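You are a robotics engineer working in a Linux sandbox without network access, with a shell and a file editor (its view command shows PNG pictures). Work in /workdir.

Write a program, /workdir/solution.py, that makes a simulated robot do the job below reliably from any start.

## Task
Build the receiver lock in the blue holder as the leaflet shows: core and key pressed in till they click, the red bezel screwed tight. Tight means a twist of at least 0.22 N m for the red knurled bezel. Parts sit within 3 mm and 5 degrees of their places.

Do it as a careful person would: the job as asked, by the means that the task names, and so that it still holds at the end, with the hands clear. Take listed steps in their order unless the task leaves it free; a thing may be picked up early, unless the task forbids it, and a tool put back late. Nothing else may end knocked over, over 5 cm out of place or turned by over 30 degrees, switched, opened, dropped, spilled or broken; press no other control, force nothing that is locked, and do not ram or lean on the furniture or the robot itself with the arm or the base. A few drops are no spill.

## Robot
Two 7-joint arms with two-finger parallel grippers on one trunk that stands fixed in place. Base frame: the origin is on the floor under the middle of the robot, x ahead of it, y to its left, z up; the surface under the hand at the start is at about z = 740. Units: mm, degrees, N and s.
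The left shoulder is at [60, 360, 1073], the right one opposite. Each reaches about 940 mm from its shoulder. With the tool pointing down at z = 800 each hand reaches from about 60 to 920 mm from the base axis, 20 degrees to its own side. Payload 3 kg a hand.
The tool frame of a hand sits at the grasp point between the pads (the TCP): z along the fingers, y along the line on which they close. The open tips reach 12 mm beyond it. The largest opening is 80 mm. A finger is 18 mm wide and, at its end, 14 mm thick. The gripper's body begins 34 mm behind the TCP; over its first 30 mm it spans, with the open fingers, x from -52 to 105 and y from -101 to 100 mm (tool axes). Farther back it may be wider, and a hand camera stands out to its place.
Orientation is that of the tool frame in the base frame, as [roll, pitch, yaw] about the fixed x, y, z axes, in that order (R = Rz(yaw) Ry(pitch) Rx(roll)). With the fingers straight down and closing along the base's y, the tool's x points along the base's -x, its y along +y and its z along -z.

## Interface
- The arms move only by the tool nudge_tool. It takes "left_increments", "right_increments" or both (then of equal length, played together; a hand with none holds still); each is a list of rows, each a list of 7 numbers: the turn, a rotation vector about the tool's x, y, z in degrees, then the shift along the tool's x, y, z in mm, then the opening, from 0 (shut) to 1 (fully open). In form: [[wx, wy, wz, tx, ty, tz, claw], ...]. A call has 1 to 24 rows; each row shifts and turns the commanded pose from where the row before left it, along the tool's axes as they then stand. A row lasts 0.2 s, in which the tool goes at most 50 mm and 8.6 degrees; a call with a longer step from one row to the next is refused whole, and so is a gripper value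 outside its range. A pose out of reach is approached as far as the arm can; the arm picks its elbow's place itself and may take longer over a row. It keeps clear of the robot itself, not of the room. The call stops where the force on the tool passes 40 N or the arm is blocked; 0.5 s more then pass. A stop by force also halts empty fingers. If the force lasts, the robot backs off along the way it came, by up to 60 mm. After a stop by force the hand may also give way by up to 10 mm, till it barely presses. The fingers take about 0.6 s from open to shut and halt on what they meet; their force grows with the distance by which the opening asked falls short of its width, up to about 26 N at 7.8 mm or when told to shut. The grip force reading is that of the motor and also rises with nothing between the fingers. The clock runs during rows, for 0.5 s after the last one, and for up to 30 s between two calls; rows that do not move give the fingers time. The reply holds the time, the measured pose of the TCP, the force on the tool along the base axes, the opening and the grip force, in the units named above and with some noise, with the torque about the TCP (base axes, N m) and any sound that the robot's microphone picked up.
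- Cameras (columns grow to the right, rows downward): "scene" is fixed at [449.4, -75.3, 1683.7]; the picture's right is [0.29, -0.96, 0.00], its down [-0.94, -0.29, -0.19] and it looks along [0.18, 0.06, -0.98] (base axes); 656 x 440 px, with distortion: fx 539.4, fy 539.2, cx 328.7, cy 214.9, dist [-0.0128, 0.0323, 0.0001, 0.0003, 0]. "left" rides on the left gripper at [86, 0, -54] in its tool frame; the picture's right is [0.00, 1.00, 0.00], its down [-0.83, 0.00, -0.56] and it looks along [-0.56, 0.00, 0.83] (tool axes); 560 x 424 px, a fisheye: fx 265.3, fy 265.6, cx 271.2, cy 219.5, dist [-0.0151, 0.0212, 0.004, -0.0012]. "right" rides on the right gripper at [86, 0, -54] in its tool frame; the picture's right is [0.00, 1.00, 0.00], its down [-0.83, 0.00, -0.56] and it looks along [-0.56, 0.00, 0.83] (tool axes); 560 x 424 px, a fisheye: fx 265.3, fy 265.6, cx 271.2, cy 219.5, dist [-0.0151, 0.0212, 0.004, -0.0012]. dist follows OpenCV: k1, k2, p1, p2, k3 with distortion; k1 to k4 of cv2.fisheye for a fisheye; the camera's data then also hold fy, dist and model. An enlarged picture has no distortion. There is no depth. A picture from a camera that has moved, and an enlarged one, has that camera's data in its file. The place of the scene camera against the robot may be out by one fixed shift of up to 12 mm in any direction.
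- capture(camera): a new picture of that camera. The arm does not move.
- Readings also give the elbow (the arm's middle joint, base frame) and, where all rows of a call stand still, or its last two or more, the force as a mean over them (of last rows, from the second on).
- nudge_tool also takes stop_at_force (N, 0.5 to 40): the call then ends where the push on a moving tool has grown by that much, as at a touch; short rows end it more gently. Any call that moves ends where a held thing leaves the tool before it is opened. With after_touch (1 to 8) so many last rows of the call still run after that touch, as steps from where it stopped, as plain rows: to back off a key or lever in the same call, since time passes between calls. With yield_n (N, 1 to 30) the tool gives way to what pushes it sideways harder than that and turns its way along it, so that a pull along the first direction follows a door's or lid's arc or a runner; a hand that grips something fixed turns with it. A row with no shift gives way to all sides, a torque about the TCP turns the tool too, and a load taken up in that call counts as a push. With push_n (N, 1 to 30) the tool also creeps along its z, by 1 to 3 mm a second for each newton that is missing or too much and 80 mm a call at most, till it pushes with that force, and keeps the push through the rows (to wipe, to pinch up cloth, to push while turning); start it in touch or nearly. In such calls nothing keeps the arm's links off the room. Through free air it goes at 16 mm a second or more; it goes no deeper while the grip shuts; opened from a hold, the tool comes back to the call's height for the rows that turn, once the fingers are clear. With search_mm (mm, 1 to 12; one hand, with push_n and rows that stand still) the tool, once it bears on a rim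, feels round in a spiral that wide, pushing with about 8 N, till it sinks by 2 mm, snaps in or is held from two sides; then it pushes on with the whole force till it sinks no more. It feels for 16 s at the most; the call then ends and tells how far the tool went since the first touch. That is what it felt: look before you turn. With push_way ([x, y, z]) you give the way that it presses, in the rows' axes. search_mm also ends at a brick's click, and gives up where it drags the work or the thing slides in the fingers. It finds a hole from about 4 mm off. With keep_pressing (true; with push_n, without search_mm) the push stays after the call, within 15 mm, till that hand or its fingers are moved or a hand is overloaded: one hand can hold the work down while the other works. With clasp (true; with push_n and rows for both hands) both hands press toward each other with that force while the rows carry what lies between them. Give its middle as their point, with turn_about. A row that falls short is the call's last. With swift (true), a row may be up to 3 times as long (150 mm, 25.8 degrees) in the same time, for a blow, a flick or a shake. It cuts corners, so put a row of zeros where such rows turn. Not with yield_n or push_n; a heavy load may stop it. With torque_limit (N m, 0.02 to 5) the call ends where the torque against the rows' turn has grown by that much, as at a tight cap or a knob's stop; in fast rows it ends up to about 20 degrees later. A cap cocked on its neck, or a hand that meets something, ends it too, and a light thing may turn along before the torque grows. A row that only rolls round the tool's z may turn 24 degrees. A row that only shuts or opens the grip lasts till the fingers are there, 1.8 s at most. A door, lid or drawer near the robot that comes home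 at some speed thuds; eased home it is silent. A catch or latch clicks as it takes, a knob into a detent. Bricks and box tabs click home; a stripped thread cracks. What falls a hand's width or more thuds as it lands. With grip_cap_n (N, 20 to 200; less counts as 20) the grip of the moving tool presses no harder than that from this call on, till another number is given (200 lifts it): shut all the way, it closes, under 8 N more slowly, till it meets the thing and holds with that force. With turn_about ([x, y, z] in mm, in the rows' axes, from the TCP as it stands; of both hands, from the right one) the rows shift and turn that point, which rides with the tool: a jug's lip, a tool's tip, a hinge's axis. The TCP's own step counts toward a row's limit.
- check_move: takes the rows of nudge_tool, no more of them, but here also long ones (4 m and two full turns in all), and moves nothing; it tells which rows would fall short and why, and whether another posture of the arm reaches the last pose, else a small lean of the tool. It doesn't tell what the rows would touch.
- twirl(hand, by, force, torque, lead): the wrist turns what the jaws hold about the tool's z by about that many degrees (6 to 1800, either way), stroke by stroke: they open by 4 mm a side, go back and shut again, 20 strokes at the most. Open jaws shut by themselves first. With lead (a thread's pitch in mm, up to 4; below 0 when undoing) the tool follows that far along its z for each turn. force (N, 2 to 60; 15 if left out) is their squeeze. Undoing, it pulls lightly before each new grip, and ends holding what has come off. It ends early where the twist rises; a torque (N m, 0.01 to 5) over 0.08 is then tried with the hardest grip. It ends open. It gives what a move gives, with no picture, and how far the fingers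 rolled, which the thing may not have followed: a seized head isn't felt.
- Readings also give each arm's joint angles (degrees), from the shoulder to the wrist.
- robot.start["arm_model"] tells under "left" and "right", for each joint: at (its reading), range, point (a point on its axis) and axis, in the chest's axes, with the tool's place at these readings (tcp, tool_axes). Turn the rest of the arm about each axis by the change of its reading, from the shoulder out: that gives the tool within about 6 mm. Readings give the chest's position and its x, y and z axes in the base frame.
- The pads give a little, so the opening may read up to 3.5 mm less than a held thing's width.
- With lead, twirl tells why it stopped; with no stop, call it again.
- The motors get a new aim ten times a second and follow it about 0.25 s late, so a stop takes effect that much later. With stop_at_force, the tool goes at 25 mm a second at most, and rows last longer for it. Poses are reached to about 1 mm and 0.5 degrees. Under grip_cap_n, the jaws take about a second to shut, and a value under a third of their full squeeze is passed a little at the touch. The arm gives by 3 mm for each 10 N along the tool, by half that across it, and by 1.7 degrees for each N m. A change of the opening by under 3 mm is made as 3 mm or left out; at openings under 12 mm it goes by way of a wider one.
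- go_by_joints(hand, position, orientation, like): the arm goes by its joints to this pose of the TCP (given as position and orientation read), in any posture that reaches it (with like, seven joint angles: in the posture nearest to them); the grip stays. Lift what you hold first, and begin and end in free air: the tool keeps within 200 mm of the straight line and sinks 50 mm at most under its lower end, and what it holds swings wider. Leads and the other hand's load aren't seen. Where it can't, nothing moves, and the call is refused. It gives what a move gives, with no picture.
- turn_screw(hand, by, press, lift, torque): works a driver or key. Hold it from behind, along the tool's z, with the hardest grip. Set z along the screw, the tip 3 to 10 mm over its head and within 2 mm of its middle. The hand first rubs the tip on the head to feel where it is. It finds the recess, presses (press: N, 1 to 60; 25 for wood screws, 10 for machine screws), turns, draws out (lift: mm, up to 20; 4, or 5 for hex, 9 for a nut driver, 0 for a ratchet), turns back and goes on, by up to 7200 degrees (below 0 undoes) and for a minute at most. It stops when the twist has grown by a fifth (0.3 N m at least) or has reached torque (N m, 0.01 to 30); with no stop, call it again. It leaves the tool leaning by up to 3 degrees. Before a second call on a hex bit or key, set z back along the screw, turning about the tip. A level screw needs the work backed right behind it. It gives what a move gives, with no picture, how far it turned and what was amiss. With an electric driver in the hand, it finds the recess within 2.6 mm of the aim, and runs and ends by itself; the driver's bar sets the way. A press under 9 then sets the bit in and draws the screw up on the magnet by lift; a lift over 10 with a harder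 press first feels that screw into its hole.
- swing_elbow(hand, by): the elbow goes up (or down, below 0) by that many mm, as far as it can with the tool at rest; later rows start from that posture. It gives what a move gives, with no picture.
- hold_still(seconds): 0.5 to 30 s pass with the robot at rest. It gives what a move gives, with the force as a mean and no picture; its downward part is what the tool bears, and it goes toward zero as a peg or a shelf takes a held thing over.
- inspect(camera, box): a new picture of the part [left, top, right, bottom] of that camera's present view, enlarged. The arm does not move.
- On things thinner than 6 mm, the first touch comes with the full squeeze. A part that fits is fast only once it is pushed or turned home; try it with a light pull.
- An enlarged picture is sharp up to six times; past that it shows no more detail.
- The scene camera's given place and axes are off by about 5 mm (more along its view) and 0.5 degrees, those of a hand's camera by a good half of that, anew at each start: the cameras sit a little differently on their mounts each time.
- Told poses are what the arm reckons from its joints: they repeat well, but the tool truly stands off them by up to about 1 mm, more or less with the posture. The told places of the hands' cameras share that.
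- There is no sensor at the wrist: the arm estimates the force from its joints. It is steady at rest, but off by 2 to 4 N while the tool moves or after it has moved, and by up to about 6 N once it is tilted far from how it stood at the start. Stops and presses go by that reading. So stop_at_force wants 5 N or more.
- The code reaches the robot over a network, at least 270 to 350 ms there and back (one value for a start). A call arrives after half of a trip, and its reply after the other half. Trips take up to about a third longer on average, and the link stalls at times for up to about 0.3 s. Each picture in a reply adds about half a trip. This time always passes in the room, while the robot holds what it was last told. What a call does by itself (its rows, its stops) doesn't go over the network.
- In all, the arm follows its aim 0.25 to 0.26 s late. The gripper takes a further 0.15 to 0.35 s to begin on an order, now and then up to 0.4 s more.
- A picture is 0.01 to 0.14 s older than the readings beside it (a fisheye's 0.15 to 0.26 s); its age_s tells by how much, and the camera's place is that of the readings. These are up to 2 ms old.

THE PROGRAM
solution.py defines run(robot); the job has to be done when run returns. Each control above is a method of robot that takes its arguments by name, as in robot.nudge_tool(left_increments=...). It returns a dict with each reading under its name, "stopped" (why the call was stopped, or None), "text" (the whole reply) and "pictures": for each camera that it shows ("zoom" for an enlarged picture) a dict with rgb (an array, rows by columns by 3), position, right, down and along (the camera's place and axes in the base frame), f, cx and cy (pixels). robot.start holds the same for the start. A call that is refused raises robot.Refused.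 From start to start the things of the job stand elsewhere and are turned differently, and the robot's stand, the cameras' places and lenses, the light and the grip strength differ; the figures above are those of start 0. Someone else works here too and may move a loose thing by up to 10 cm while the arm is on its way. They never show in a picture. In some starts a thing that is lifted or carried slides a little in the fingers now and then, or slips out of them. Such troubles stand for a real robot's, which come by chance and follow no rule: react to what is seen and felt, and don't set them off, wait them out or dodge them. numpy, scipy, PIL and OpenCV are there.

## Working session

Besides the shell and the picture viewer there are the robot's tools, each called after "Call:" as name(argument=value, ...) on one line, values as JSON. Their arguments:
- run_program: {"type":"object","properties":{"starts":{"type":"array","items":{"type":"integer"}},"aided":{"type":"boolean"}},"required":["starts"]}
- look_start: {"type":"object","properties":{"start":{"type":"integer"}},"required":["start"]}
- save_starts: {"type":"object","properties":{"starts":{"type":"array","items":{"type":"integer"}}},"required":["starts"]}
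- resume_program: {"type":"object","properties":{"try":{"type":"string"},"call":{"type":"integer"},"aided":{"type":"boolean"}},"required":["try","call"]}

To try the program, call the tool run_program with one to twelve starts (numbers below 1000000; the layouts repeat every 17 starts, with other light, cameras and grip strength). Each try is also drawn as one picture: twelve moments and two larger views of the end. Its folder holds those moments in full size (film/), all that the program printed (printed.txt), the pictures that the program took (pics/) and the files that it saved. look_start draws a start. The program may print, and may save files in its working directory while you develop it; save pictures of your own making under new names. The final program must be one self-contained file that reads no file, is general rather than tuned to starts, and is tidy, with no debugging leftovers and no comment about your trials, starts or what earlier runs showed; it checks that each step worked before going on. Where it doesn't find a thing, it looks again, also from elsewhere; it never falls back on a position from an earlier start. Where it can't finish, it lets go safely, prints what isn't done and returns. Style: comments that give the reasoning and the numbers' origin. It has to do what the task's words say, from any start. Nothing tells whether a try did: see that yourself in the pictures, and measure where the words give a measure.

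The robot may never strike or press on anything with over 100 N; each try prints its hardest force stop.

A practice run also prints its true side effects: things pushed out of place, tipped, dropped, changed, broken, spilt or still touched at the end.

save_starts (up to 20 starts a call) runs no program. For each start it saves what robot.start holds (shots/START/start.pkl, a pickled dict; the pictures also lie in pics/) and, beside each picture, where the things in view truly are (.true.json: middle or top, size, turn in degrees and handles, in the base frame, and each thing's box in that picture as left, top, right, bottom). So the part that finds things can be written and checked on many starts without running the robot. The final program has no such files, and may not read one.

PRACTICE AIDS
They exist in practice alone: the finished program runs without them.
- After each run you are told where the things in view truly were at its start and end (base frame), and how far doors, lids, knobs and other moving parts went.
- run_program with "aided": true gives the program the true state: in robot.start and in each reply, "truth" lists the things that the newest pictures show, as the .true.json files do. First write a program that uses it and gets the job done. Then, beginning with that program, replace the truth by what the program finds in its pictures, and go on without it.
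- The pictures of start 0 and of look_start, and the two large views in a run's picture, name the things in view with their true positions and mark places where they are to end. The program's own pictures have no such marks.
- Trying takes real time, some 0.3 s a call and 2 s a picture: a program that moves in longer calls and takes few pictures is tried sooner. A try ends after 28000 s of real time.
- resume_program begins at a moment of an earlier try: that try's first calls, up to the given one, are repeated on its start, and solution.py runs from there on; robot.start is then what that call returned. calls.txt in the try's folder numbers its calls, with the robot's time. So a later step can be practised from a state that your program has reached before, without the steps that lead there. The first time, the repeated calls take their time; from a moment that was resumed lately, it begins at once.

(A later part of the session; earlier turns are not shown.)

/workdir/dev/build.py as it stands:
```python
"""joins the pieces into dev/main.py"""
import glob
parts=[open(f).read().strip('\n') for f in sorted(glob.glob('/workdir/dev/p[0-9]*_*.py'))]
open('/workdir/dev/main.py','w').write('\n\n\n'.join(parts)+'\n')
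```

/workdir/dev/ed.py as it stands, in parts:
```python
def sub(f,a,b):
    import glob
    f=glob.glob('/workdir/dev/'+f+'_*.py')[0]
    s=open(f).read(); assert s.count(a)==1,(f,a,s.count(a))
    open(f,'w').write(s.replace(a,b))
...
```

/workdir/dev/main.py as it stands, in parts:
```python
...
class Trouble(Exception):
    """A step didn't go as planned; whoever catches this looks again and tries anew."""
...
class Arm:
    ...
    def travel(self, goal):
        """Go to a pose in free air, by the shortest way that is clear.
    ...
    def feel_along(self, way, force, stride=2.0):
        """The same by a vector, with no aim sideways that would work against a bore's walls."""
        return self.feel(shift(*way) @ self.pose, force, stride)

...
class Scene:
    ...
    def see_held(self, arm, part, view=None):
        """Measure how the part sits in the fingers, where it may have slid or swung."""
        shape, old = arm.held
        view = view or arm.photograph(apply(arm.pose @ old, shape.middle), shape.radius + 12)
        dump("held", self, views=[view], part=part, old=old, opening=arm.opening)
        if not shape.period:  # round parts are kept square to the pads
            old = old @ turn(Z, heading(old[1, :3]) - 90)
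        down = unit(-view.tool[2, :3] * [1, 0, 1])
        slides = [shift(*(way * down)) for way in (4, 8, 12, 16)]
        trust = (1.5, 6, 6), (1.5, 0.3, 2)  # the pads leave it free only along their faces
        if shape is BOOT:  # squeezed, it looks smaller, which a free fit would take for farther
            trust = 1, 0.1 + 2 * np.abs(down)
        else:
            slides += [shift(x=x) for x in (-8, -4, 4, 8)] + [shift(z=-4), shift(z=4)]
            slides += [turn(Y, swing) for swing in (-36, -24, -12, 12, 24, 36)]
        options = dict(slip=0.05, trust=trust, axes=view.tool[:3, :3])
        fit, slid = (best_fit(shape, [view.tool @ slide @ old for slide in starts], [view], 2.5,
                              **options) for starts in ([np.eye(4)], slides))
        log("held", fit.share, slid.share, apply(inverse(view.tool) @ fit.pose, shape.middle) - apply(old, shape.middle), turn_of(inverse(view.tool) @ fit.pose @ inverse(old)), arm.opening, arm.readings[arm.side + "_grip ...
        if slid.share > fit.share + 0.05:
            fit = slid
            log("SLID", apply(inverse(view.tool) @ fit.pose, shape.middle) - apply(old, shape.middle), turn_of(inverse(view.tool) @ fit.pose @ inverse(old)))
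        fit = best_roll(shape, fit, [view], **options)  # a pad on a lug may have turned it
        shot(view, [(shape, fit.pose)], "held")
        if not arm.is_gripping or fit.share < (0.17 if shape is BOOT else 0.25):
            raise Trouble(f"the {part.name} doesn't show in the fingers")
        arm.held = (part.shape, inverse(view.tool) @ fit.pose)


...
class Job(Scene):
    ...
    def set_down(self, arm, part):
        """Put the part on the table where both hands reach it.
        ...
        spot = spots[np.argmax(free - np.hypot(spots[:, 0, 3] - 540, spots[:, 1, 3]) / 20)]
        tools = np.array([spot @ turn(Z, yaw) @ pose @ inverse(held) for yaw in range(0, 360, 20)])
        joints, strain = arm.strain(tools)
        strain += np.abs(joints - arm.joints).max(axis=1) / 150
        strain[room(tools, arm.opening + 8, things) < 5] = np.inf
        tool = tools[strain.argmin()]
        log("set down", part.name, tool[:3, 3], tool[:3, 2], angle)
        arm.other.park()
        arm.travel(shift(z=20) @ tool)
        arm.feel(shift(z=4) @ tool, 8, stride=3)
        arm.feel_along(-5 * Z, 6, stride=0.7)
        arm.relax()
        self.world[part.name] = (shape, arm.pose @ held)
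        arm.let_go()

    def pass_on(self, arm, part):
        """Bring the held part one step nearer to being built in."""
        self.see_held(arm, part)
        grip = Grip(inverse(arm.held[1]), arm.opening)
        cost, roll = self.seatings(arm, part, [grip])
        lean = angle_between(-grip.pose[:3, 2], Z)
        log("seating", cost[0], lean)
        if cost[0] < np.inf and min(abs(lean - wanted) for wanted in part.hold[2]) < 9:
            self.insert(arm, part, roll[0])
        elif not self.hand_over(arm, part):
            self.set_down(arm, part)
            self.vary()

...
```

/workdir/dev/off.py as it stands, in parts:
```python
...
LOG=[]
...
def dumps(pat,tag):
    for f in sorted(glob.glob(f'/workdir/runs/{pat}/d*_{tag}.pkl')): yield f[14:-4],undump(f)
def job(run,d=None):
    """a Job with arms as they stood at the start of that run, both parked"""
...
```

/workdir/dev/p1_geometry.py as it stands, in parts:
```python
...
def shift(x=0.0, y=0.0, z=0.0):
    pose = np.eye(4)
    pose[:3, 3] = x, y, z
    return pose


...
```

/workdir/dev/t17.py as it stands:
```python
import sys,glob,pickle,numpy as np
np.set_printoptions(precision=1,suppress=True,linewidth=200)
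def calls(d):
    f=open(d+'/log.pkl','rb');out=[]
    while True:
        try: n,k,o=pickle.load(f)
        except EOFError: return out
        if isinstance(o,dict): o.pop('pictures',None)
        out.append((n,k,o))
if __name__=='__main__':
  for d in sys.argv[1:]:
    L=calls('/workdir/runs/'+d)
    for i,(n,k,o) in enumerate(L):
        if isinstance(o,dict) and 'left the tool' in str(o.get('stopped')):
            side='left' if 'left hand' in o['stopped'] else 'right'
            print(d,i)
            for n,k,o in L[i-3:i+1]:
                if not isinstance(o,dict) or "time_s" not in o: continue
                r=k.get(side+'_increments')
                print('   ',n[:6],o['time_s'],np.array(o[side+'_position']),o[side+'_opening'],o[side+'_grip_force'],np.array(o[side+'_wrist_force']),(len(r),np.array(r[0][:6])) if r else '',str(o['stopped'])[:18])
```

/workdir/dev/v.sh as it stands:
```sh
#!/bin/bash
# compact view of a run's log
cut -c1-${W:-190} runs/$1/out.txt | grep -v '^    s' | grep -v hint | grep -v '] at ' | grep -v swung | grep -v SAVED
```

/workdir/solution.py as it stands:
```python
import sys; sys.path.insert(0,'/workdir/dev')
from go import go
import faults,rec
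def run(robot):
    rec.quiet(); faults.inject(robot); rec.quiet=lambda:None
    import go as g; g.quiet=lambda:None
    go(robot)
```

```bash
cd /workdir/dev; cat > t35.py <<'E'
import sys
from t17 import *
L=calls('/workdir/runs/'+sys.argv[1]); a,b=int(sys.argv[2]),int(sys.argv[3]); side=sys.argv[4]
np.set_printoptions(precision=2,suppress=True,linewidth=220)
for i,(n,k,o) in enumerate(L):
    if a<=i<=b and isinstance(o,dict) and 'time_s' in o:
        r=k.get(side+'_increments')
        print(i,n[:6],o['time_s'],np.array(o[side+'_position']),np.array(o[side+'_orientation']),o[side+'_opening'],o[side+'_grip_force'],np.array(o[side+'_wrist_force']),(len(r),np.array(r[0][:6])) if r else '',{x:y for x,y in k.items() if 'incr' not in x},str(o['stopped'])[:38])
E
python3 t35.py 026_start47 40 51 left; cd ..; grep -h "lowered" runs/02[2-6]_*/out.txt | awk '{print}' | cut -c1-80 | grep -c .; for d in runs/02[2-6]_*; do [ -f $d/out.txt ] && awk '/=====/{p=$0} /lowered/{print FILENAME, p, $0}' $d/out.txt | sed -e 's/runs.//; s/.out.txt//; s/\[ *[0-9]*\] //g; s/===== //' | grep shell; done
```

```text
40 nudge_ 103.5 [ 719.9 -137.8  835.4] [179.7  10.2 132.1] 29.6 33.1 [-2.1 -0.5 -1.4] (10, array([0.  , 0.01, 0.11, 0.42, 0.22, 2.68])) {'stop_at_force': 10} None
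41 nudge_ 104.9 [ 718.9 -138.   829.7] [179.4   9.8 131.6] 29.6 33.9 [-2.1 -0.7 -1.3] (3, array([-0.07,  0.07,  0.01,  0.66, -0.34,  2.84])) {'stop_at_force': 10} None
42 nudge_ 106.4 [ 718.8 -137.8  824.4] [179.4   9.8 132.1] 29.6 33.9 [-1.2 -0.3 -1.5] (3, array([ 0.04, -0.13, -0.24,  0.32,  0.09,  2.55])) {'stop_at_force': 10} None
44 nudge_ 109.0 [ 719.5 -138.2  822.4] [179.7  10.1 132.6] 29.6 33.9 [-1.4 -0.3 -1.6] (2, array([ 0.22, -0.25, -0.41, -0.23,  0.21,  2.77])) {'stop_at_force': 10} None
45 nudge_ 110.6 [ 719.6 -137.9  818.4] [179.7  10.2 132.6] 29.6 34.1 [-1.7 -0.4 -1.2] (3, array([ 0.  ,  0.03,  0.04,  0.31, -0.02,  1.57])) {'stop_at_force': 10} None
46 nudge_ 111.9 [ 719.5 -138.1  817.9] [179.7  10.1 132.6] 29.6 33.8 [-1.6 -0.8 -1.1] (2, array([ 0.01,  0.15,  0.08,  0.04, -0.29,  0.69])) {'stop_at_force': 10} None
47 nudge_ 114.1 [ 720.3 -138.4  815.2] [179.7  10.2 132.6] 29.6 34.4 [-2.  -0.2 -0.4] (8, array([ 0.  ,  0.  ,  0.  ,  0.26, -0.01,  1.46])) {'stop_at_force': 7} stopped in row 7 (left hand): the forc
48 nudge_ 116.4 [ 720.3 -138.8  815.2] [179.7  10.2 132.6] 29.6 34.2 [-1.7 -0.4  0.4] (12, array([ 0.  ,  0.  ,  0.  ,  0.12, -0.  ,  0.69])) {'stop_at_force': 7} stopped in row 7 (left hand): the forc
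49 nudge_ 123.8 [ 717.9 -139.   815. ] [179.2  10.5 132.1] 29.6 33.7 [-0.9 -1.7  0.3] (2, array([0., 0., 0., 0., 0., 0.])) {'push_n': 7, 'search_mm': 2.5, 'push_way': [0.17708474031958327, -0.005153212606369195, 0.9841821168593642]} stopped in row 2 (left hand): it sank 
50 nudge_ 126.3 [ 719.3 -138.6  840.9] [179.1  10.6 132.1] 25.6 34.0 [-0.5 -0.4 -3.1] (8, array([ 0.  ,  0.  ,  0.  , -0.67,  0.05, -3.61])) {'stop_at_force': 20} None
175
022_start10 shell 0.0 lowered 2 [-0.05  0.07  1.54] [-1.3 -0.8 -0.7]
022_start11 shell 0.0 lowered 2 [0.29 0.31 9.03] [-1.8  1.  -1.7]
022_start12 shell 0.0 lowered 2 [-0.41  0.65  2.57] [-0.6  0.2 -1.7]
022_start13 shell 0.0 lowered 2 [-0.05  0.34  2.01] [ 0.9 -0.5 -0.8]
022_start14 shell 0.0 lowered 2 [-0.01 -0.2   1.01] [ 1.1 -1.4 -0.8]
022_start15 shell 0.0 lowered 2 [-0.34 -0.15  1.58] [ 0.2 -0.7  0.1]
022_start2 shell 0.0 lowered 2 [-0.4  -0.18  2.12] [ 0.   1.1 -1.4]
022_start3 shell 0.0 lowered 2 [-0.21 -0.53  1.86] [-0.4 -0.4 -1.3]
022_start5 shell 0.0 lowered 2 [0.33 0.03 2.31] [-0.6 -0.8 -2.5]
022_start6 shell 0.0 lowered 2 [0.15 0.05 1.67] [-0.7  0.3 -0.2]
022_start9 shell 0.0 lowered 2 [-0.1   0.57  2.03] [-0.8  0.1 -1.5]
023_start17 shell 0.0 lowered 2 [-0.21 -0.55  1.71] [-0.7 -0.5 -1.4]
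023_start18 shell 0.0 lowered 2 [-0.07  0.34  1.8 ] [ 0.6 -1.   0.4]
023_start21 shell 0.0 lowered 2 [ 0.1  -0.33  2.55] [ 1.4 -1.3 -2. ]
023_start22 shell 0.0 lowered 2 [-0.24 -0.59  1.88] [ 0.5 -1.1 -2.8]
023_start24 shell 0.0 lowered 2 [-0.49  0.15  2.78] [-1.3  0.5 -2.4]
023_start25 shell 0.0 lowered 2 [0.36 0.15 1.35] [ 1.1 -0.5 -1.2]
023_start31 shell 0.0 lowered 2 [0.45 0.26 2.35] [ 1.2  0.3 -2.4]
023_start33 shell 0.0 lowered 2 [-0.57  0.29  2.01] [-0.3 -1.1 -3. ]
026_start37 shell 0.0 lowered 2 [ 0.21 -0.33  2.04] [ 0.5 -0.4 -0.3]
026_start43 shell 0.0 lowered 2 [0.5  0.85 2.18] [ 0.6 -1.1 -1.6]
026_start45 shell 0.0 lowered 2 [ 0.41 -0.22  2.84] [-1.   0.8 -1.1]
026_start47 shell 0.0 lowered 2 [ 0.85 -0.64  9.69] [-1.7 -0.4  0.4]
026_start48 shell 0.0 lowered 2 [-0.11  0.25  2.51] [ 2.2  1.1 -1. ]
026_start49 shell 0.0 lowered 2 [-0.64 -0.01  1.41] [ 0.6  0.4 -2.4]
```

```bash
cd /workdir; cat dev/p3_vision.py
```

```text
# ----------------------------------------------------------------------------
# Pictures, and fitting a shape's edges to them
# ----------------------------------------------------------------------------


def camera_pose(picture):
    axes = frame(picture["right"], picture["down"], picture["along"], picture["position"])
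    axes[:3, :3] = Rotation.from_matrix(axes[:3, :3]).as_matrix()
    return axes


def pixels(lens, local):
    """Where points, given in the camera's axes, appear in its picture."""
    x, y, z = np.moveaxis(np.asarray(local, float), -1, 0)
    if lens.get("model") == "fisheye":
        r = np.hypot(x, y) + 1e-9
        angle = np.arctan2(r, z)
        scale = angle * np.polyval([*lens["dist"][::-1], 1], angle ** 2) / r
    else:
        scale = 1 / np.maximum(z, 1e-3)
    return np.stack([lens["cx"] + lens["f"] * x * scale,
                     lens["cy"] + lens.get("fy", lens["f"]) * y * scale], axis=-1)


def sample(image, places, outside=0):
    places = np.clip(places, -1e4, 1e4).astype(np.float32)
    return cv2.remap(image, places[..., 0], places[..., 1], cv2.INTER_LINEAR,
                     borderValue=(outside,) * 3)


def gradient_tensor(image, blur, valid=...):
    """Products of the colour gradient (xx, xy, yy), in units of what counts as an edge."""
    smooth = cv2.GaussianBlur(image.astype(np.float32), (0, 0), blur)
    gx, gy = (cv2.Sobel(smooth, cv2.CV_32F, k, 1 - k, scale=0.125) for k in (1, 0))
    tensor = np.stack([(a * b).mean(axis=2) for a, b in ((gx, gx), (gx, gy), (gy, gy))], axis=2)
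    grain = math.sqrt(np.median((tensor[..., 0] + tensor[..., 2])[valid]))
    # A step of 4 % of the brightness counts, so that dark things get their due.
    level = 1.5 * grain + 0.04 * (smooth.mean(axis=2, keepdims=True) + 15) / (2.5 * blur)
    return tensor / level ** 2


def edge_strength(tensor, normals):
    """0 to 1 for an edge across the normal; edges over 30 degrees askew count nothing."""
    nx, ny = normals[..., 0], normals[..., 1]
    across = tensor[..., 0] * nx * nx + 2 * tensor[..., 1] * nx * ny + tensor[..., 2] * ny * ny
    return np.maximum(4 * across - 3 * (tensor[..., 0] + tensor[..., 2]), 0)


class View:
    """A picture, the pose of its camera, and the (shape, pose) pairs that may hide things."""

    def __init__(self, picture, pose, screens=()):
        self.lens, self.rgb, self.pose, self.screens = picture, picture["rgb"], pose, list(screens)
        self.tensors = {}

    @property
    def eye(self):
        return self.pose[:3, 3]

    def project(self, points):
        return pixels(self.lens, apply(inverse(self.pose), points))

    def shows(self, points, screens=()):
        height, width = self.rgb.shape[:2]
        u, v = self.project(points).T
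        shown = (u > 3) & (v > 3) & (u < width - 4) & (v < height - 4)
        shown[shown] = ~hidden([*self.screens, *screens], points[shown], self.eye)
        return shown

    def edges_of(self, shape, pose, screens=()):
        """The shape's edge points and directions, in its own frame, that this picture shows."""
        points, directions = shape.edges_from(apply(inverse(pose), self.eye))
        shown = self.shows(apply(pose, points), screens)
        return points[shown], directions[shown]

    def match(self, points, directions, reach):
        """For each edge point: the way across it, how far off (mm) an edge lies, how clearly."""
        sight = points - self.eye
        ways = np.cross(directions, unit(sight))
        seen_length = np.linalg.norm(ways, axis=1)
        ways = unit(ways)
        places = self.project(points)
        tangents = unit(self.project(points + directions) - places)
        normals = tangents[:, ::-1] * [1, -1]
        gain = ((self.project(points + ways) - places) * normals).sum(axis=1)  # pixels a mm
        stride = 2 ** max(0, math.ceil(math.log2(reach * np.median(np.abs(gain)) / 9)))
        if stride not in self.tensors:
            self.tensors[stride] = gradient_tensor(self.rgb, 0.4 + 0.7 * stride)
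        offsets = stride * np.arange(-12.0, 13.0)
        tensor = sample(self.tensors[stride], places[:, None] + offsets[:, None] * normals[:, None])
        power = np.sqrt(edge_strength(tensor, normals[:, None]))
        left, middle, right = power[:, :-2], power[:, 1:-1], power[:, 2:]
        peaks = (middle > left) & (middle >= right)
        fraction = 0.5 * (right - left) / np.where(peaks, 2 * middle - left - right, 1e9)
        gaps = (offsets[1:-1] + stride * fraction) / np.where(gain, gain, 1e-9)[:, None]
        merit = peaks * middle ** 2 / (middle ** 2 + 1) * np.exp(-(gaps / reach) ** 2)
        best = np.arange(len(points)), merit.argmax(axis=1)
        return ways, gaps[best], merit[best], seen_length


class Fit:
    """A pose with its evidence: the share of the edges found, and their length in mm."""

    def __init__(self, pose, share=0.0, length=0.0, weight=None, slips=(0 * Z,)):
        self.pose, self.share, self.length = pose, share, length
        self.weight, self.slips = weight, slips

    @property
    def score(self):
        # Clutter alone matches about a third of any edges; only what is above that counts.
        return (self.share - 0.35) * self.length if self.length else -np.inf


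def fit_shape(shape, pose, views, reach=2.0, finest=0.25, trust=(20.0, 10.0), axes=np.eye(3),
              slip=0.4, screens=()):
    """Move the pose till the shape's edges lie on the pictures' edges.

    The search narrows from reach to finest (mm). trust says how far the given pose may be
    out, in degrees and mm, each as one number or as one for each of the axes. Every view may
    slip by about so many mm, since the arm's true place is off by that, differently each time.
    """
    first, count = pose, len(views)
    spread = np.concatenate([np.radians(np.broadcast_to(trust[0], 3)),
                             np.broadcast_to(trust[1], 3)])
    to_axes = np.kron(np.eye(2), axes.T) / spread[:, None]
    slips = np.zeros((count, 3))
    rounds = max(1, math.ceil(math.log(reach / finest) / math.log(1.5)) + 1)
    for k, width in enumerate([*np.geomspace(reach, finest, rounds), finest, finest]):
        if k % 3 == 0:
            shown = [view.edges_of(shape, pose, screens) for view in views]
        middle = apply(pose, shape.middle)
        blocks, gaps, merits, lengths = [], [], [], []
        for n, (view, (points, directions)) in enumerate(zip(views, shown)):
            if len(points) < 5:
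                continue
            points = apply(pose, points)
            ways, gap, merit, length = view.match(points + slips[n], directions @ pose[:3, :3].T,
                                                  width)
            rows = np.zeros((len(points), 6 + 3 * count))
            rows[:, :3], rows[:, 3:6] = np.cross(points - middle, ways), ways
            rows[:, 6 + 3 * n:9 + 3 * n] = ways
            blocks.append(rows), gaps.append(gap), merits.append(merit), lengths.append(length)
        if not blocks:
            return Fit(first)
        rows, gaps = np.vstack(blocks), np.concatenate(gaps)
        merits, lengths = np.concatenate(merits), np.concatenate(lengths)
        drift = np.concatenate([np.radians(turn_of(pose @ inverse(first))),
                                middle - apply(first, shape.middle)])
        prior = np.eye(6 + 3 * count) / slip ** 2
        prior[:6, :6] = to_axes.T @ to_axes
        pull = -prior @ np.concatenate([drift, slips.ravel()])
        step = np.zeros(len(prior))
        for _ in range(3):
            misfit = (gaps - rows @ step) / (0.5 * width)
            weights = merits * lengths / (1 + misfit ** 2) / width ** 2
            weight = rows.T @ (rows * weights[:, None])
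            step = np.linalg.solve(weight + prior, rows.T @ (weights * gaps) + pull)
        pose = about(middle, twist(step[:6])) @ pose
        slips += step[6:].reshape(count, 3)
    return Fit(pose, merits @ lengths / lengths.sum(), shape.spacing * lengths.sum(),
               weight[:6, :6], slips)


@cache
def template(shape, tilt, roll):
    """Edge points, their headings and the length that each stands for, on the search's grid.

    The shape is rolled about its z, tilted about x and seen down the z axis from 250 mm.
    Edges that lie side by side within a cell of the grid count once.
    """
    attitude = turn(X, tilt) @ turn(Z, roll) @ shift(*-shape.middle)
    points, directions = shape.edges_from(apply(inverse(attitude), 250 * Z))
    points, ahead = (apply(attitude, p) for p in (points, points + directions))
    points, ahead = (p[:, :2] / (1 - p[:, 2:] / 250) for p in (points, ahead))
    ways = ahead - points
    lengths, ways = shape.spacing * np.linalg.norm(ways, axis=1), unit(ways)
    size = shape.radius / 16
    near = np.exp(-0.5 * ((points[:, None] - points) ** 2).sum(axis=2) / size ** 2)
    crowding = (near * (ways @ ways.T) ** 4) @ lengths / (2.5 * size)
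    lengths = np.cumsum(lengths / np.maximum(crowding, 1))
    kept = np.searchsorted(lengths, lengths[-1] * stations(120, 1))
    return points[kept], np.arctan2(ways[kept, 1], ways[kept, 0]), lengths[-1] / 120


def guess_poses(shape, view, centre, spread, count=6, tilts=(0, 180)):
    """Rough poses, best first, for a shape whose middle shows within the spread of the centre.

    All attitudes whose axis leans by so many degrees (tilts) are tried, in steps of 10 to 15
    degrees, on a grid that is as coarse as these steps.
    """
    back = unit(view.eye - centre)
    side = unit(np.cross(back, [0.1, 1, 0.05]))
    plane = frame(side, np.cross(back, side), back, centre)
    cell = shape.radius / 16
    reach = math.ceil(spread / cell)
    half = reach + 19
    steps = (np.arange(3 * (2 * half + 1)) - 3 * half - 1) * cell / 3
    grid = np.stack([*np.meshgrid(steps, steps), np.zeros((len(steps),) * 2)], axis=-1)
    places = view.project(apply(plane, grid))
    coarseness = np.linalg.norm(places[0, 0] - places[-1, -1]) / len(steps)
    rgb = cv2.GaussianBlur(view.rgb, (0, 0), 0.3 * coarseness)
    tensor = gradient_tensor(cv2.remap(rgb, places.astype(np.float32), None, cv2.INTER_LINEAR,
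                                       borderMode=cv2.BORDER_REPLICATE), 0.8)
    maps, busy = [], cv2.medianBlur(tensor[..., 0] + tensor[..., 2], 5)
    for a in np.arange(12) * np.pi / 12:
        power = edge_strength(tensor, np.array([-math.sin(a), math.cos(a)])).astype(np.float32)
        # Shading on round metal is broad; only what stands out from its surroundings is an edge.
        power = cv2.dilate(power / (power + 1 + busy), np.ones((3, 3)))
        maps.append(cv2.GaussianBlur(power, (0, 0), 1.5)[1::3, 1::3])
    # One row for each heading and place of an edge point, one column for each shift of the shape.
    width = 2 * reach + 1
    table = np.lib.stride_tricks.sliding_window_view(np.array(maps), (width, width), axis=(1, 2))
    table = table.reshape(-1, width ** 2) - np.float32(0.25)
    spins = np.radians(np.arange(0, 360, 10))
    turns = np.array([plane @ turn(Z, math.degrees(spin)) for spin in spins])
    found = []
    for tilt in range(0, 181, 15):
        for roll in range(0, shape.period if 0 < tilt < 180 else 1, 15) or [0]:
            attitudes = turns @ turn(X, tilt) @ turn(Z, roll)
            lean = np.degrees(np.arccos(np.clip(attitudes[:, 2, 2], -1, 1)))
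            kept = np.flatnonzero((lean > tilts[0] - 10) & (lean < tilts[1] + 10))
            if not len(kept):
                continue
            points, headings, length = template(shape, tilt, roll)
            spots = (points @ [1, 1j]) * np.exp(1j * spins[kept, None]) / cell
            columns, rows = (np.clip(np.rint(v) + 19, 0, 38) for v in (spots.real, spots.imag))
            ways = np.rint((headings + spins[kept, None]) * 12 / np.pi) % 12
            index = ((ways * 39 + rows) * 39 + columns).astype(int).ravel()
            scores = csr_matrix((np.full(len(index), length, np.float32), index,
                                 len(points) * np.arange(len(kept) + 1)),
                                (len(kept), len(table))) @ table
            found += [(row.max(), row.argmax(), attitudes[k]) for k, row in zip(kept, scores)]
    poses = []
    for _, place, attitude in sorted(found, key=lambda entry: -entry[0])[:400]:
        row, column = np.array(divmod(place, width)) - reach
        pose = shift(*(cell * (column * plane[:3, 0] + row * plane[:3, 1]))) @ attitude \
            @ shift(*-shape.middle)
        if all(difference(shape, pose, other) > 0.35 * shape.radius for other in poses):
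            poses.append(pose)
            if len(poses) == count:
                break
    return poses


def difference(shape, a, b):
    """About how far the shape's surface moves between two poses, its symmetry apart."""
    step = inverse(a) @ b
    lean = angle_between(step[:3, 2], Z)
    roll = wrap(math.degrees(math.atan2(step[1, 0] - step[0, 1], step[0, 0] + step[1, 1])),
                shape.period) if shape.period else 0
    return np.linalg.norm(apply(step, shape.middle) - shape.middle) \
        + 0.7 * shape.radius * math.radians(math.hypot(lean, roll))


def around(pose, axes, step):
    """The pose and its eight neighbours in the plane of the first two axes, as starts for fits."""
    return [shift(*(axes[:3, :2] @ way)) @ pose for way in product((0, -step, step), repeat=2)]


def best_fit(shape, poses, views, reach=3.0, **options):
    """The best of the fits that start from these poses."""
    return max((fit_shape(shape, pose, views, reach, **options) for pose in poses),
               key=lambda fit: fit.score)


def best_roll(shape, fit, views, **options):
    """The fit, or a clearly better one at another roll about the shape's axis.

    The lugs of barrel and core are too small to draw a fit round from afar. Where they show,
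    the right roll scores 10 to 40 more than others; where they don't, all are within 3.
    """
    if shape not in (BARREL, CORE):
        return fit
    rolled = best_fit(shape, [fit.pose @ turn(Z, roll) for roll in range(0, 180, 15)], views, 1.2,
                      **options)
    if rolled.score > fit.score + 4: log("ROLLED", rolled.score, fit.score, turn_of(inverse(fit.pose) @ rolled.pose))
    return rolled if rolled.score > fit.score + 4 else fit
```

```bash
cd /workdir; cat dev/p6_grips.py; cat dev/go.py dev/stub.py dev/faults.py
```

```text
# ----------------------------------------------------------------------------
# Choosing grips
# ----------------------------------------------------------------------------


class Grip:
    """The tool's pose in a part's frame, the width between the pads, and what speaks against it."""

    def __init__(self, pose, width, cost=0.0, opening=None):
        self.pose, self.width, self.cost, self.opening = pose, width, cost, opening


def grip_pose(height, depth, roll, lean):
    """The point at that height on the part's axis lies at that z of the tool."""
    return shift(z=height) @ turn(Z, roll) @ turn(Y, lean) @ DOWN @ shift(z=-depth)


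def rolls_of(zone, pose):
    """The ways the pads may close on a zone; on a round one, the first of them is level."""
    if zone[3] is None:
        return heading(pose[2, :3]) + np.arange(0, 360, 15)
    return zone[3], zone[3] + 180


def contact(zone, tool):
    """The length of the zone that lies between the pads."""
    axis = np.outer(np.arange(zone[0], zone[1], 0.5), Z)
    return 0.5 * (FINGER.solids[0].distance(apply(inverse(tool), axis) + 5 * Y) < -0.4).sum()


def fitting(part, grips, slack=0.0):
    """The grips in which only the pads' faces meet the part, even if they are off by the slack."""
    kept = []
    for width in {grip.width for grip in grips}:
        alike = [grip for grip in grips if grip.width == width]
        poses = np.array([inverse(grip.pose) for grip in alike])
        slips = np.zeros(poses.shape)
        slips[:, ::2, 3] = slack * poses[:, ::2, 2]  # along the part's axis and the pads' faces
        gaps = np.min([clearance(poses + side * slips, part.shape.skin[::2],
                                 hand_outline(np.eye(4), width + 0.8), limit=1.0)
                       for side in (-1, 1)], axis=0)
        kept += [grip for grip, gap in zip(alike, gaps) if gap > 0.1]
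    return kept


def building_grips(part, pose):
    """The grips with which a part can be built in."""
    zone, (height, depth, leans) = part.zones[0], part.hold
    return fitting(part, [
        Grip(grip_pose(height, depth, roll, lean), zone[2], ((abs(lean) - leans[0]) / 20) ** 2)
        for roll in rolls_of(zone, pose) for lean in leans])


def lifting_grips(part, pose):
    """The grips from above with which a part can be lifted as it lies."""
    up, grips = pose[2, :3], []
    for zone in part.zones:
        heights = np.arange(zone[0] - 4, zone[1] + 5, max(1.25, (zone[1] - zone[0]) / 8))
        for roll in rolls_of(zone, pose):
            steepest = math.degrees(math.atan2(up @ turn(Z, roll)[:3, 0], up[2]))
            for lean in steepest + np.array([0, -12, 12, -24, 24, -36, 36]):
                attitude = grip_pose(0, 0, roll, lean)
                slant = angle_between(-attitude[:3, 2], up)
                if slant > 40:
                    continue
                for height, depth in product(heights, (3, 6, 9)):
                    tool = shift(z=height) @ attitude @ shift(z=-depth)
                    length = contact(zone, tool)
                    # A long line of contact near the part's middle keeps it from swinging.
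                    cost = (max(0, 12 - length) / 5) ** 2 + (slant / 30) ** 2 + depth / 20 \
                        + abs(height - part.shape.middle[2]) / 30 + 2 * abs(up @ tool[:3, 1])
                    if length >= 4:
                        grips.append(Grip(tool, zone[2], cost))
    return grips + last_grips(part, pose)


def last_grips(part, pose):
    """Grips that will do to get a small part out of a tight place."""
    if part.shape not in (PLUNGER, BARREL, CORE):
        return []
    up, length, width = pose[2, :3], part.shape.high[2], part.zones[0][2]
    if up[2] > 0.9:  # by its top 2.8 mm: a barrel that sits on its lugs stands out by only 4
        return [Grip(grip_pose(length + 0.4, 9, roll, 0), width, 5) for roll in range(0, 360, 15)]
    # By its two ends, if its sides are hemmed in.
    return [Grip(grip_pose(length / 2, depth, heading(up) + lean, 90) @ turn(Z, roll), length,
                 4 + (lean / 30) ** 2 + depth / 20)
            for depth in (6, 9, 11) for lean in range(-30, 31, 10) for roll in (-90, 90)
            if abs(up[2]) < 0.5]


def reachable(arm, pose, grips):
    """The grips that this arm can take and lift from, with its strain added to their cost."""
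    if not grips:
        return []
    # Grips of one attitude lie within a few cm of each other, so one of them stands for all.
    kinds = [grip.pose[:3, :3].round(3).tobytes() for grip in grips]
    tools = dict(zip(kinds, (pose @ grip.pose for grip in grips)))
    poses = np.array(list(tools.values()))
    strain = arm.strain(np.vstack([poses, poses @ shift(z=-60)]))[1].reshape(2, -1).max(axis=0)
    strain = dict(zip(tools, strain))
    return [Grip(grip.pose, grip.width, grip.cost + strain[kind])
            for grip, kind in zip(grips, kinds) if strain[kind] < np.inf]


def with_room(part, pose, grips, things, slack, least=0.7):
    """Yields the grips that the open fingers can get to, about best first, with their opening."""
    grips = sorted(grips, key=lambda grip: grip.cost)
    for first in range(0, len(grips), 50):
        found = []
        for grip in fitting(part, grips[first:first + 50], slack):
            tool = pose @ grip.pose
            if room(tool, grip.width, things, limit=3)[0] < least:
                continue
            way = [tool @ shift(z=-back) for back in (0, 12, 30)]
            gap, margin = max((min(room(way, grip.width + 2 * margin, things, limit=3).min(),
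                                   room(way, grip.width + 2 * margin, [(part.shape, pose)],
                                        limit=3).min() + 0.5), margin) for margin in (2.5, 5))
            if gap >= least:
                found.append(Grip(grip.pose, grip.width, grip.cost + 0.3 * (3 - gap) ** 2,
                                  grip.width + 2 * margin))
        yield from sorted(found, key=lambda grip: grip.cost)


def beside(grips, giver, width):
    """The grips that a second hand can take, and see to, while the giver's tool holds on."""
    if not grips:
        return []
    things = hand_outline(giver, width) + hand_outline(giver, width + 8)[1:]
    way = np.array([[grip.pose @ shift(z=-back) for back in (0, 15, 30, 70)] for grip in grips])
    gaps = np.minimum(*(room(way, grips[0].width + more, things, limit=5) for more in (0, 8)))
    cameras = (way[:, 2:] @ MOUNT)[..., :3, 3].reshape(-1, 1, 3)
    fractions = np.linspace(0, 0.8, 12)[:, None]
    targets = np.repeat(way[:, 0, 2, 3], 2)[:, None, None] * Z
    sights = apply(inverse(giver), cameras + fractions * (targets - cameras)).reshape(-1, 3)
    shown = HAND.distance(sights).reshape(len(grips), -1).min(axis=1) > 6
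    return [Grip(grip.pose, grip.width, grip.cost + 0.15 * (5 - gap) ** 2, grip.width + 8)
            for grip, gap in zip(grips, gaps.reshape(-1, 4).min(axis=1) * shown) if gap > 1.8]


def meeting(giver, taker, grips, things):
    """Where the giver's tool is to be, and by which grip the taker is to take its load; or None.

    Each hand comes from its own side. Low places are preferred: from there a part falls less.
    """
    side = 1 if giver.side == "left" else -1
    attitudes = np.array([turn(Z, side * bearing) @ turn(Y, -slant) @ turn(Z, roll) @ DOWN
                          for bearing in (-30, -60, -90) for slant in (20, 45, 70, 85)
                          for roll in range(0, 360, 20)])
    grips = sorted(grips, key=lambda grip: grip.cost)[:12]
    steps = np.array([giver.held[1] @ grip.pose for grip in grips])
    for height in (110, 150, 200):
        gives = shift(540, 0, TABLE_Z + height) @ attitudes
        give_joints, give_strain = giver.strain(gives)
        give_strain[room(gives, giver.opening, things, giver.held) < 15] = np.inf
        takes = gives[:, None] @ steps
        from_own_side = (side * takes[..., 1, 2] > 0.2) & (takes[..., 2, 2] < 0.1)
        give, grip = np.nonzero((give_strain < 1)[:, None] & from_own_side)
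        if not len(give):
            continue
        takes = takes[give, grip]
        take_joints, take_strain = taker.strain(takes)
        apart = np.linalg.norm(giver.kinematics.balls(give_joints[give])[:, :, None]
                               - taker.kinematics.balls(take_joints)[:, None], axis=3)
        costs = give_strain[give] + take_strain + [grips[k].cost for k in grip] \
            + np.abs(give_joints[give] - giver.joints).max(axis=1) / 150 \
            + takes[:, 2, 2] ** 2 / 4 + np.where(apart.min(axis=(1, 2)) > 200, 0, np.inf)
        for k in np.argsort(costs)[:30]:
            way = [takes[k], takes[k] @ shift(z=-70)]
            if costs[k] < np.inf and room(way, 50, things).min() > 15 \
                    and taker.strain(way)[1].max() < 1.5:
                return gives[give[k]], grips[grip[k]]
    return None
import main,traceback
from rec import Rec,quiet
def go(robot,resume=None,then=None):
    quiet()
    try:
        robot=Rec(robot)
        if not resume: return main.run(robot)
        run,name=resume
        state,b,arms=main.undump(f'/workdir/runs/{run}/{name}.pkl')
        robot.start=dict(robot.start); robot.start['pictures']=dict(right=arms[0][3],left=arms[1][3])
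        job=main.Job(robot); job.world.update(state.pop('world')); vars(job).update(state); job.builder=job.arms[b]
        for a,v in zip(job.arms,arms): a.mount,a.claw,a.held,a.lens=v
        if then: return then(job)
        names=[p.name for p in main.PARTS]
        for part in main.PARTS[names.index(name):]:
            main.log('=====',part.name,job.arms[0].readings['time_s'])
            if not job.build(part): print('NOT BUILT',part.name); break
        job.clear_hands(part)
    except Exception: print(traceback.format_exc())
import sys; sys.path.insert(0,'/workdir/dev')
from go import go
def run(robot): go(robot)
"""dev only: spoil the first insertion of some parts, to exercise the recoveries"""
import main,random
def inject(robot):
    rnd=random.Random(sum(robot.start['right_position']))
    todo={'barrel':20}
    todo.update([rnd.choice([('core',25),('key',25),('core',-14),('none',0)])])
    print('FAULTS',todo)
    real=main.Job.insert
    def insert(self,arm,part,roll):
        a=todo.pop(part.name,0)
        if a: print('FAULT',part.name,a)
        return real(self,arm,part,roll@main.turn(main.Z,a))
    main.Job.insert=insert
```

```bash
cd /workdir; for d in runs/02[2-6]_*; do [ -f $d/out.txt ] && awk '/=====/{p=$0} /lowered/{l=$0} /SEARCHED/{print FILENAME, p, l, $0}' $d/out.txt | sed -e 's/runs.//; s/.out.txt//; s/\[ *[0-9]*\] //g; s/===== //' | cut -c1-170; done; grep -h "ROLLED\|SLID" runs/02[2-6]_*/out.txt | wc -l; for s in 37 43 45 48 49; do echo == $s; W=150 dev/v.sh 026_start$s | grep -E "closed 3|twirl|pressed|pick " | cut -c1-120| grep -v "pick [bskp]"; done
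```

```text
022_start11 shell 0.0 lowered 2 [0.29 0.31 9.03] [-1.8  1.  -1.7] SEARCHED [-1.31  0.81  0.63] [ 1.2 -2.5  5.5]  99.5, 2.8, 26.5, -1.3]
022_start11 key 1140.9 lowered 4 [ 0.97 -0.48 24.43] [-0.6  0.6  0.7] SEARCHED [ 1.27 -1.58  3.93] [-0.5  0.2  2.1] 
022_start2 key 897.6 lowered 4 [ 0.66 -0.08 21.88] [0.8 1.6 1.4] SEARCHED [-0.24 -2.68  1.38] [0.5 0.4 2.2] the right tool went since the first touch: [-0.8, -2.6, -20.6]
023_start22 key 1022.6 lowered 4 [ 0.61 -0.4  21.72] [0.8 0.9 0.6] SEARCHED [0.61 0.5  8.32] [0.5 0.9 1.4] : [80.0, -280.0]
023_start25 bezel 889.5 lowered 5 [ 0.43 -0.14 10.18] [-0.2  0.3  0. ] SEARCHED [-0.37 -0.34  4.48] [-1.2 -0.4  0.5]  [290.0, -70.0]
026_start37 key 1012.9 lowered 4 [-0.41 -0.94 24.  ] [0.1 0.3 1.5] SEARCHED [-1.71  0.56  0.8 ] [ 0.1 -0.6  3.1] left tool went since the first touch: [-1.6, 1.5, -23.3]
026_start47 shell 0.0 lowered 2 [ 0.85 -0.64  9.69] [-1.7 -0.4  0.4] SEARCHED [-1.55 -0.84  9.49] [-0.9 -1.7  0.3] , -140.0]
28
== 37
[ 885] pick core right 0.74 22.4 [ 1.74 -8.71  8.64] [-0.19  0.97 -0.16]
[1006] pressed [ 0.53 -0.55 -0.11] [-0.1  0.1 10.6]
[1045] closed 33.2 32.5 2.0 [-0.3  0.1  1.6]
[1277] twirl 0.15 700.0 5 [-0.04  0.84 -1.83] [0.3 0.5 0.4] 53.9
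[1353] call twirl left 990.9 None the twist at the wrist rose to the torque asked for
[1353] twirl 0.15 352.0 5 [-1.24 -0.46 -3.23] [ 0.4 -0.8  1.2] 53.5
[1383] call twirl left 1004.8 None the twist at the wrist rose to the torque asked for
[1383] twirl 0.33 12.0 2 [-1.14 -0.96 -3.63] [1.1 0.2 2.1] 52.5
[1527] pressed [-1.61  0.46  0.8 ] [-1.7  0.8  9.1]
== 43
[ 665] pick core left 0.96 17.4 [ 5.9  -0.02 10.72] [-0.98  0.   -0.18]
[ 811] pressed [1.59 0.45 1.32] [-6.8 -3.5 32.7]
[ 826] pick core left 0.01 25 [ 0.   0.  36.8] [ 0.  0. -1.]
[ 894] pressed [ 1.02 -1.3  -1.01] [-0.5 -0.3 10.4]
[ 925] closed 33.2 33.6 2.0 [ 1.5 -1.9  2. ]
[1266] twirl 0.15 700.0 5 [ 0.23  0.48 -0.69] [-0.3 -0.7  0.3] 54.6
[1345] call twirl left 956.5 None the twist at the wrist rose to the torque asked for
[1345] twirl 0.15 368.0 4 [ 0.03 -0.22 -1.89] [ 0.3 -1.9  1.8] 53.4
[1374] call twirl left 970.3 None the twist at the wrist rose to the torque asked for
[1374] twirl 0.33 12.0 2 [-0.07  0.08 -1.89] [ 0.9 -2.6  0.3] 52.8
[1503] pressed [0.21 0.4  0.62] [-0.5 -1.5 12.1]
== 45
[ 683] pick core right 3.03 25 [ 2.96  0.03 35.51] [-0.99 -0.01 -0.17]
[ 740] pick core left 1.17 22.4 [ 5.9   0.05 10.71] [-0.98 -0.01 -0.18]
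[ 815] pick core left 1.0 22.4 [ 6.77 -5.92  6.75] [-0.75  0.66  0.05]
[ 888] pick core left 0.78 22.4 [ 6.98 -5.52  8.54] [-0.78  0.61 -0.15]
[1016] pressed [ 0.55 -0.4  -1.59] [-3.9  0.4 13.1]
[1057] closed 33.2 32.4 2.1 [-0.3  2.4  1. ]
[1107] closed 33.2 33.8 1.6 [-1.8 -0.4  0.5]
[1173] closed 33.2 35.5 7.0 [-1.2 -2.1 -1.1]
[1417] twirl 0.15 700.0 6 [-1.77 -0.55 -3.58] [-0.3 -2.3 -1.7] 53.5
[1504] call twirl right 1176.0 None the twist at the wrist rose to the torque asked for
[1504] twirl 0.15 355.0 5 [-1.27  0.05 -2.88] [-1.3 -1.2 -0.8] 53.5
[1540] call twirl right 1189.4 None the twist at the wrist rose to the torque asked for
[1540] twirl 0.33 17.0 2 [-1.47 -0.45 -2.98] [-2.1 -0.9 -1.3] 53.5
[1679] pressed [-0.39  0.15  0.6 ] [-2.6 -1.8  9.1]
== 48
[ 713] pick core left 4.6 42.0 [11.    0.05 16.  ] [-1. -0. -0.]
[ 765] pick core left 0.92 22.4 [ 8.87  0.1  11.15] [-0.99 -0.01 -0.17]
[ 886] pressed [ 0.81  0.68 -2.04] [-4.5 -1.8 11.4]
[ 924] closed 33.2 33.5 1.6 [ 1.3 -1.5  0.2]
[ 971] closed 33.2 32.9 2.0 [ 0.3 -0.7  1.3]
[1265] twirl 0.15 700.0 6 [ 0.01 -0.36 -1.42] [ 1.3  0.2 -0.5] 53.6
[1352] call twirl right 1071.4 None the twist at the wrist rose to the torque asked for
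[1352] twirl 0.15 384.0 5 [ 0.21  0.54 -1.52] [ 0.9 -1.1 -0.1] 53.6
[1383] call twirl right 1085.9 None the twist at the wrist rose to the torque asked for
[1383] twirl 0.33 18.0 2 [ 0.31  0.24 -1.32] [-0.3 -0.6 -1.7] 53.5
[1523] pressed [ 0.95  0.55 -0.55] [-0.8  1.  11.5]
== 49
[ 635] pick core left 5.0 20.0 [ 8.67 -2.37 34.22] [-0.96  0.26 -0.05]
[ 684] pick core left 1.07 22.4 [ 4.9  -3.34 10.59] [-0.82  0.56 -0.16]
[ 831] pressed [1.64 0.66 1.94] [-10.4  -2.6  34. ]
[ 846] pick core right 0.18 25 [ 0.   0.  36.8] [ 0.  0. -1.]
[ 911] pressed [0.1  0.62 0.42] [-3.  -0.9 15.8]
[ 952] closed 33.2 33.6 2.1 [-2.2  1.4  2. ]
[1206] twirl 0.15 700.0 6 [-0.97 -0.85 -1.13] [-1.6 -0.9  2.5] 53.5
[1289] call twirl right 956.8 None the twist at the wrist rose to the torque asked for
[1289] twirl 0.15 356.0 5 [-1.07 -0.15 -2.03] [ 1.1 -1.5  2.1] 53.5
[1319] call twirl right 970.8 None the twist at the wrist rose to the torque asked for
[1319] twirl 0.33 11.0 2 [-1.07 -0.25 -1.93] [-0.3 -0.2  3.7] 53.6
[1431] pressed [ 0.57 -0.22  0.64] [-1.4 -1.6  9.5]
```

```bash
cd /workdir/dev; cat ed.py; cat > e4.py <<'E'
from ed import *
sub('p7',"for way in (4, 8, 12, 16)]","for way in range(4, 30, 4)]")
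sub('p8','''        arm.travel(shift(z=20) @ tool)
''','''        arm.travel(shift(z=40) @ tool)  # it may have slid and hang lower than is known
''')
sub('p8','''    def pass_on(self, arm, part):
        """Bring the held part one step nearer to being built in."""
        self.see_held(arm, part)
''','''    def check_load(self, arm, part):
        """See how the part is held; if that doesn't show, put it down to be looked at all round."""
        for _ in range(2):
            try:
                return self.see_held(arm, part)
            except Trouble:
                if not arm.is_gripping:
                    raise
            arm.feel_along(30 * Z, 20, stride=5)  # for another background, and for room below
        self.set_down(arm, part)
        raise Trouble(f"the {part.name} didn't show in the fingers and was put down")

    def pass_on(self, arm, part):
        """Bring the held part one step nearer to being built in."""
        self.check_load(arm, part)
''')
E
python3 e4.py; python3 build.py; cat > t36.py <<'E'
from off import *
import time
for name,d in dumps('026_start47','held'):
    if int(name[-8:-5]) not in (6,11): continue
    j=job('026_start47',d); a=j.arms[1]; v=d['views'][0]
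    a.held=(d['part'].shape,d['old']); a.readings['left_opening']=d['opening']; a.readings['left_grip_force']=30
    t=time.time()
    try: j.see_held(a,d['part'],v)
    except Trouble as e: print(e)
    print(name,LOG,time.time()-t); LOG.clear()
E
python3 t36.py
```

```text
def sub(f,a,b):
    import glob
    f=glob.glob('/workdir/dev/'+f+'_*.py')[0]
    s=open(f).read(); assert s.count(a)==1,(f,a,s.count(a))
    open(f,'w').write(s.replace(a,b))
def between(f,a,z,b):
    """replace from a up to (not including) z"""
    import glob
    f=glob.glob('/workdir/dev/'+f+'_*.py')[0]
    s=open(f).read(); assert s.count(a)==1,(f,a,s.count(a))
    i=s.index(a); j=s.index(z,i+1) if z else len(s)
    open(f,'w').write(s[:i]+b+s[j:])
026_start47/d006_held [('held', np.float64(0.570102367407924), np.float64(0.47683444072432946), array([-0.17,  0.  ,  0.03]), array([0.13, 0.21, 0.07]), 29.6, 30)] 0.7787227630615234
026_start47/d011_held [('held', np.float64(0.11003456201922321), np.float64(0.6168529075055891), array([-0.55,  0.05, -0.19]), array([ 1.02, -3.42, -2.63]), 25.6, 30), ('SLID', array([ 3.99, -0.17, 21.27]), array([-0.09,  0.98, -1.  ]))] 0.48683691024780273
```

```bash
cd /workdir; cp dev/stub.py solution.py
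```

```text
(no output)
```

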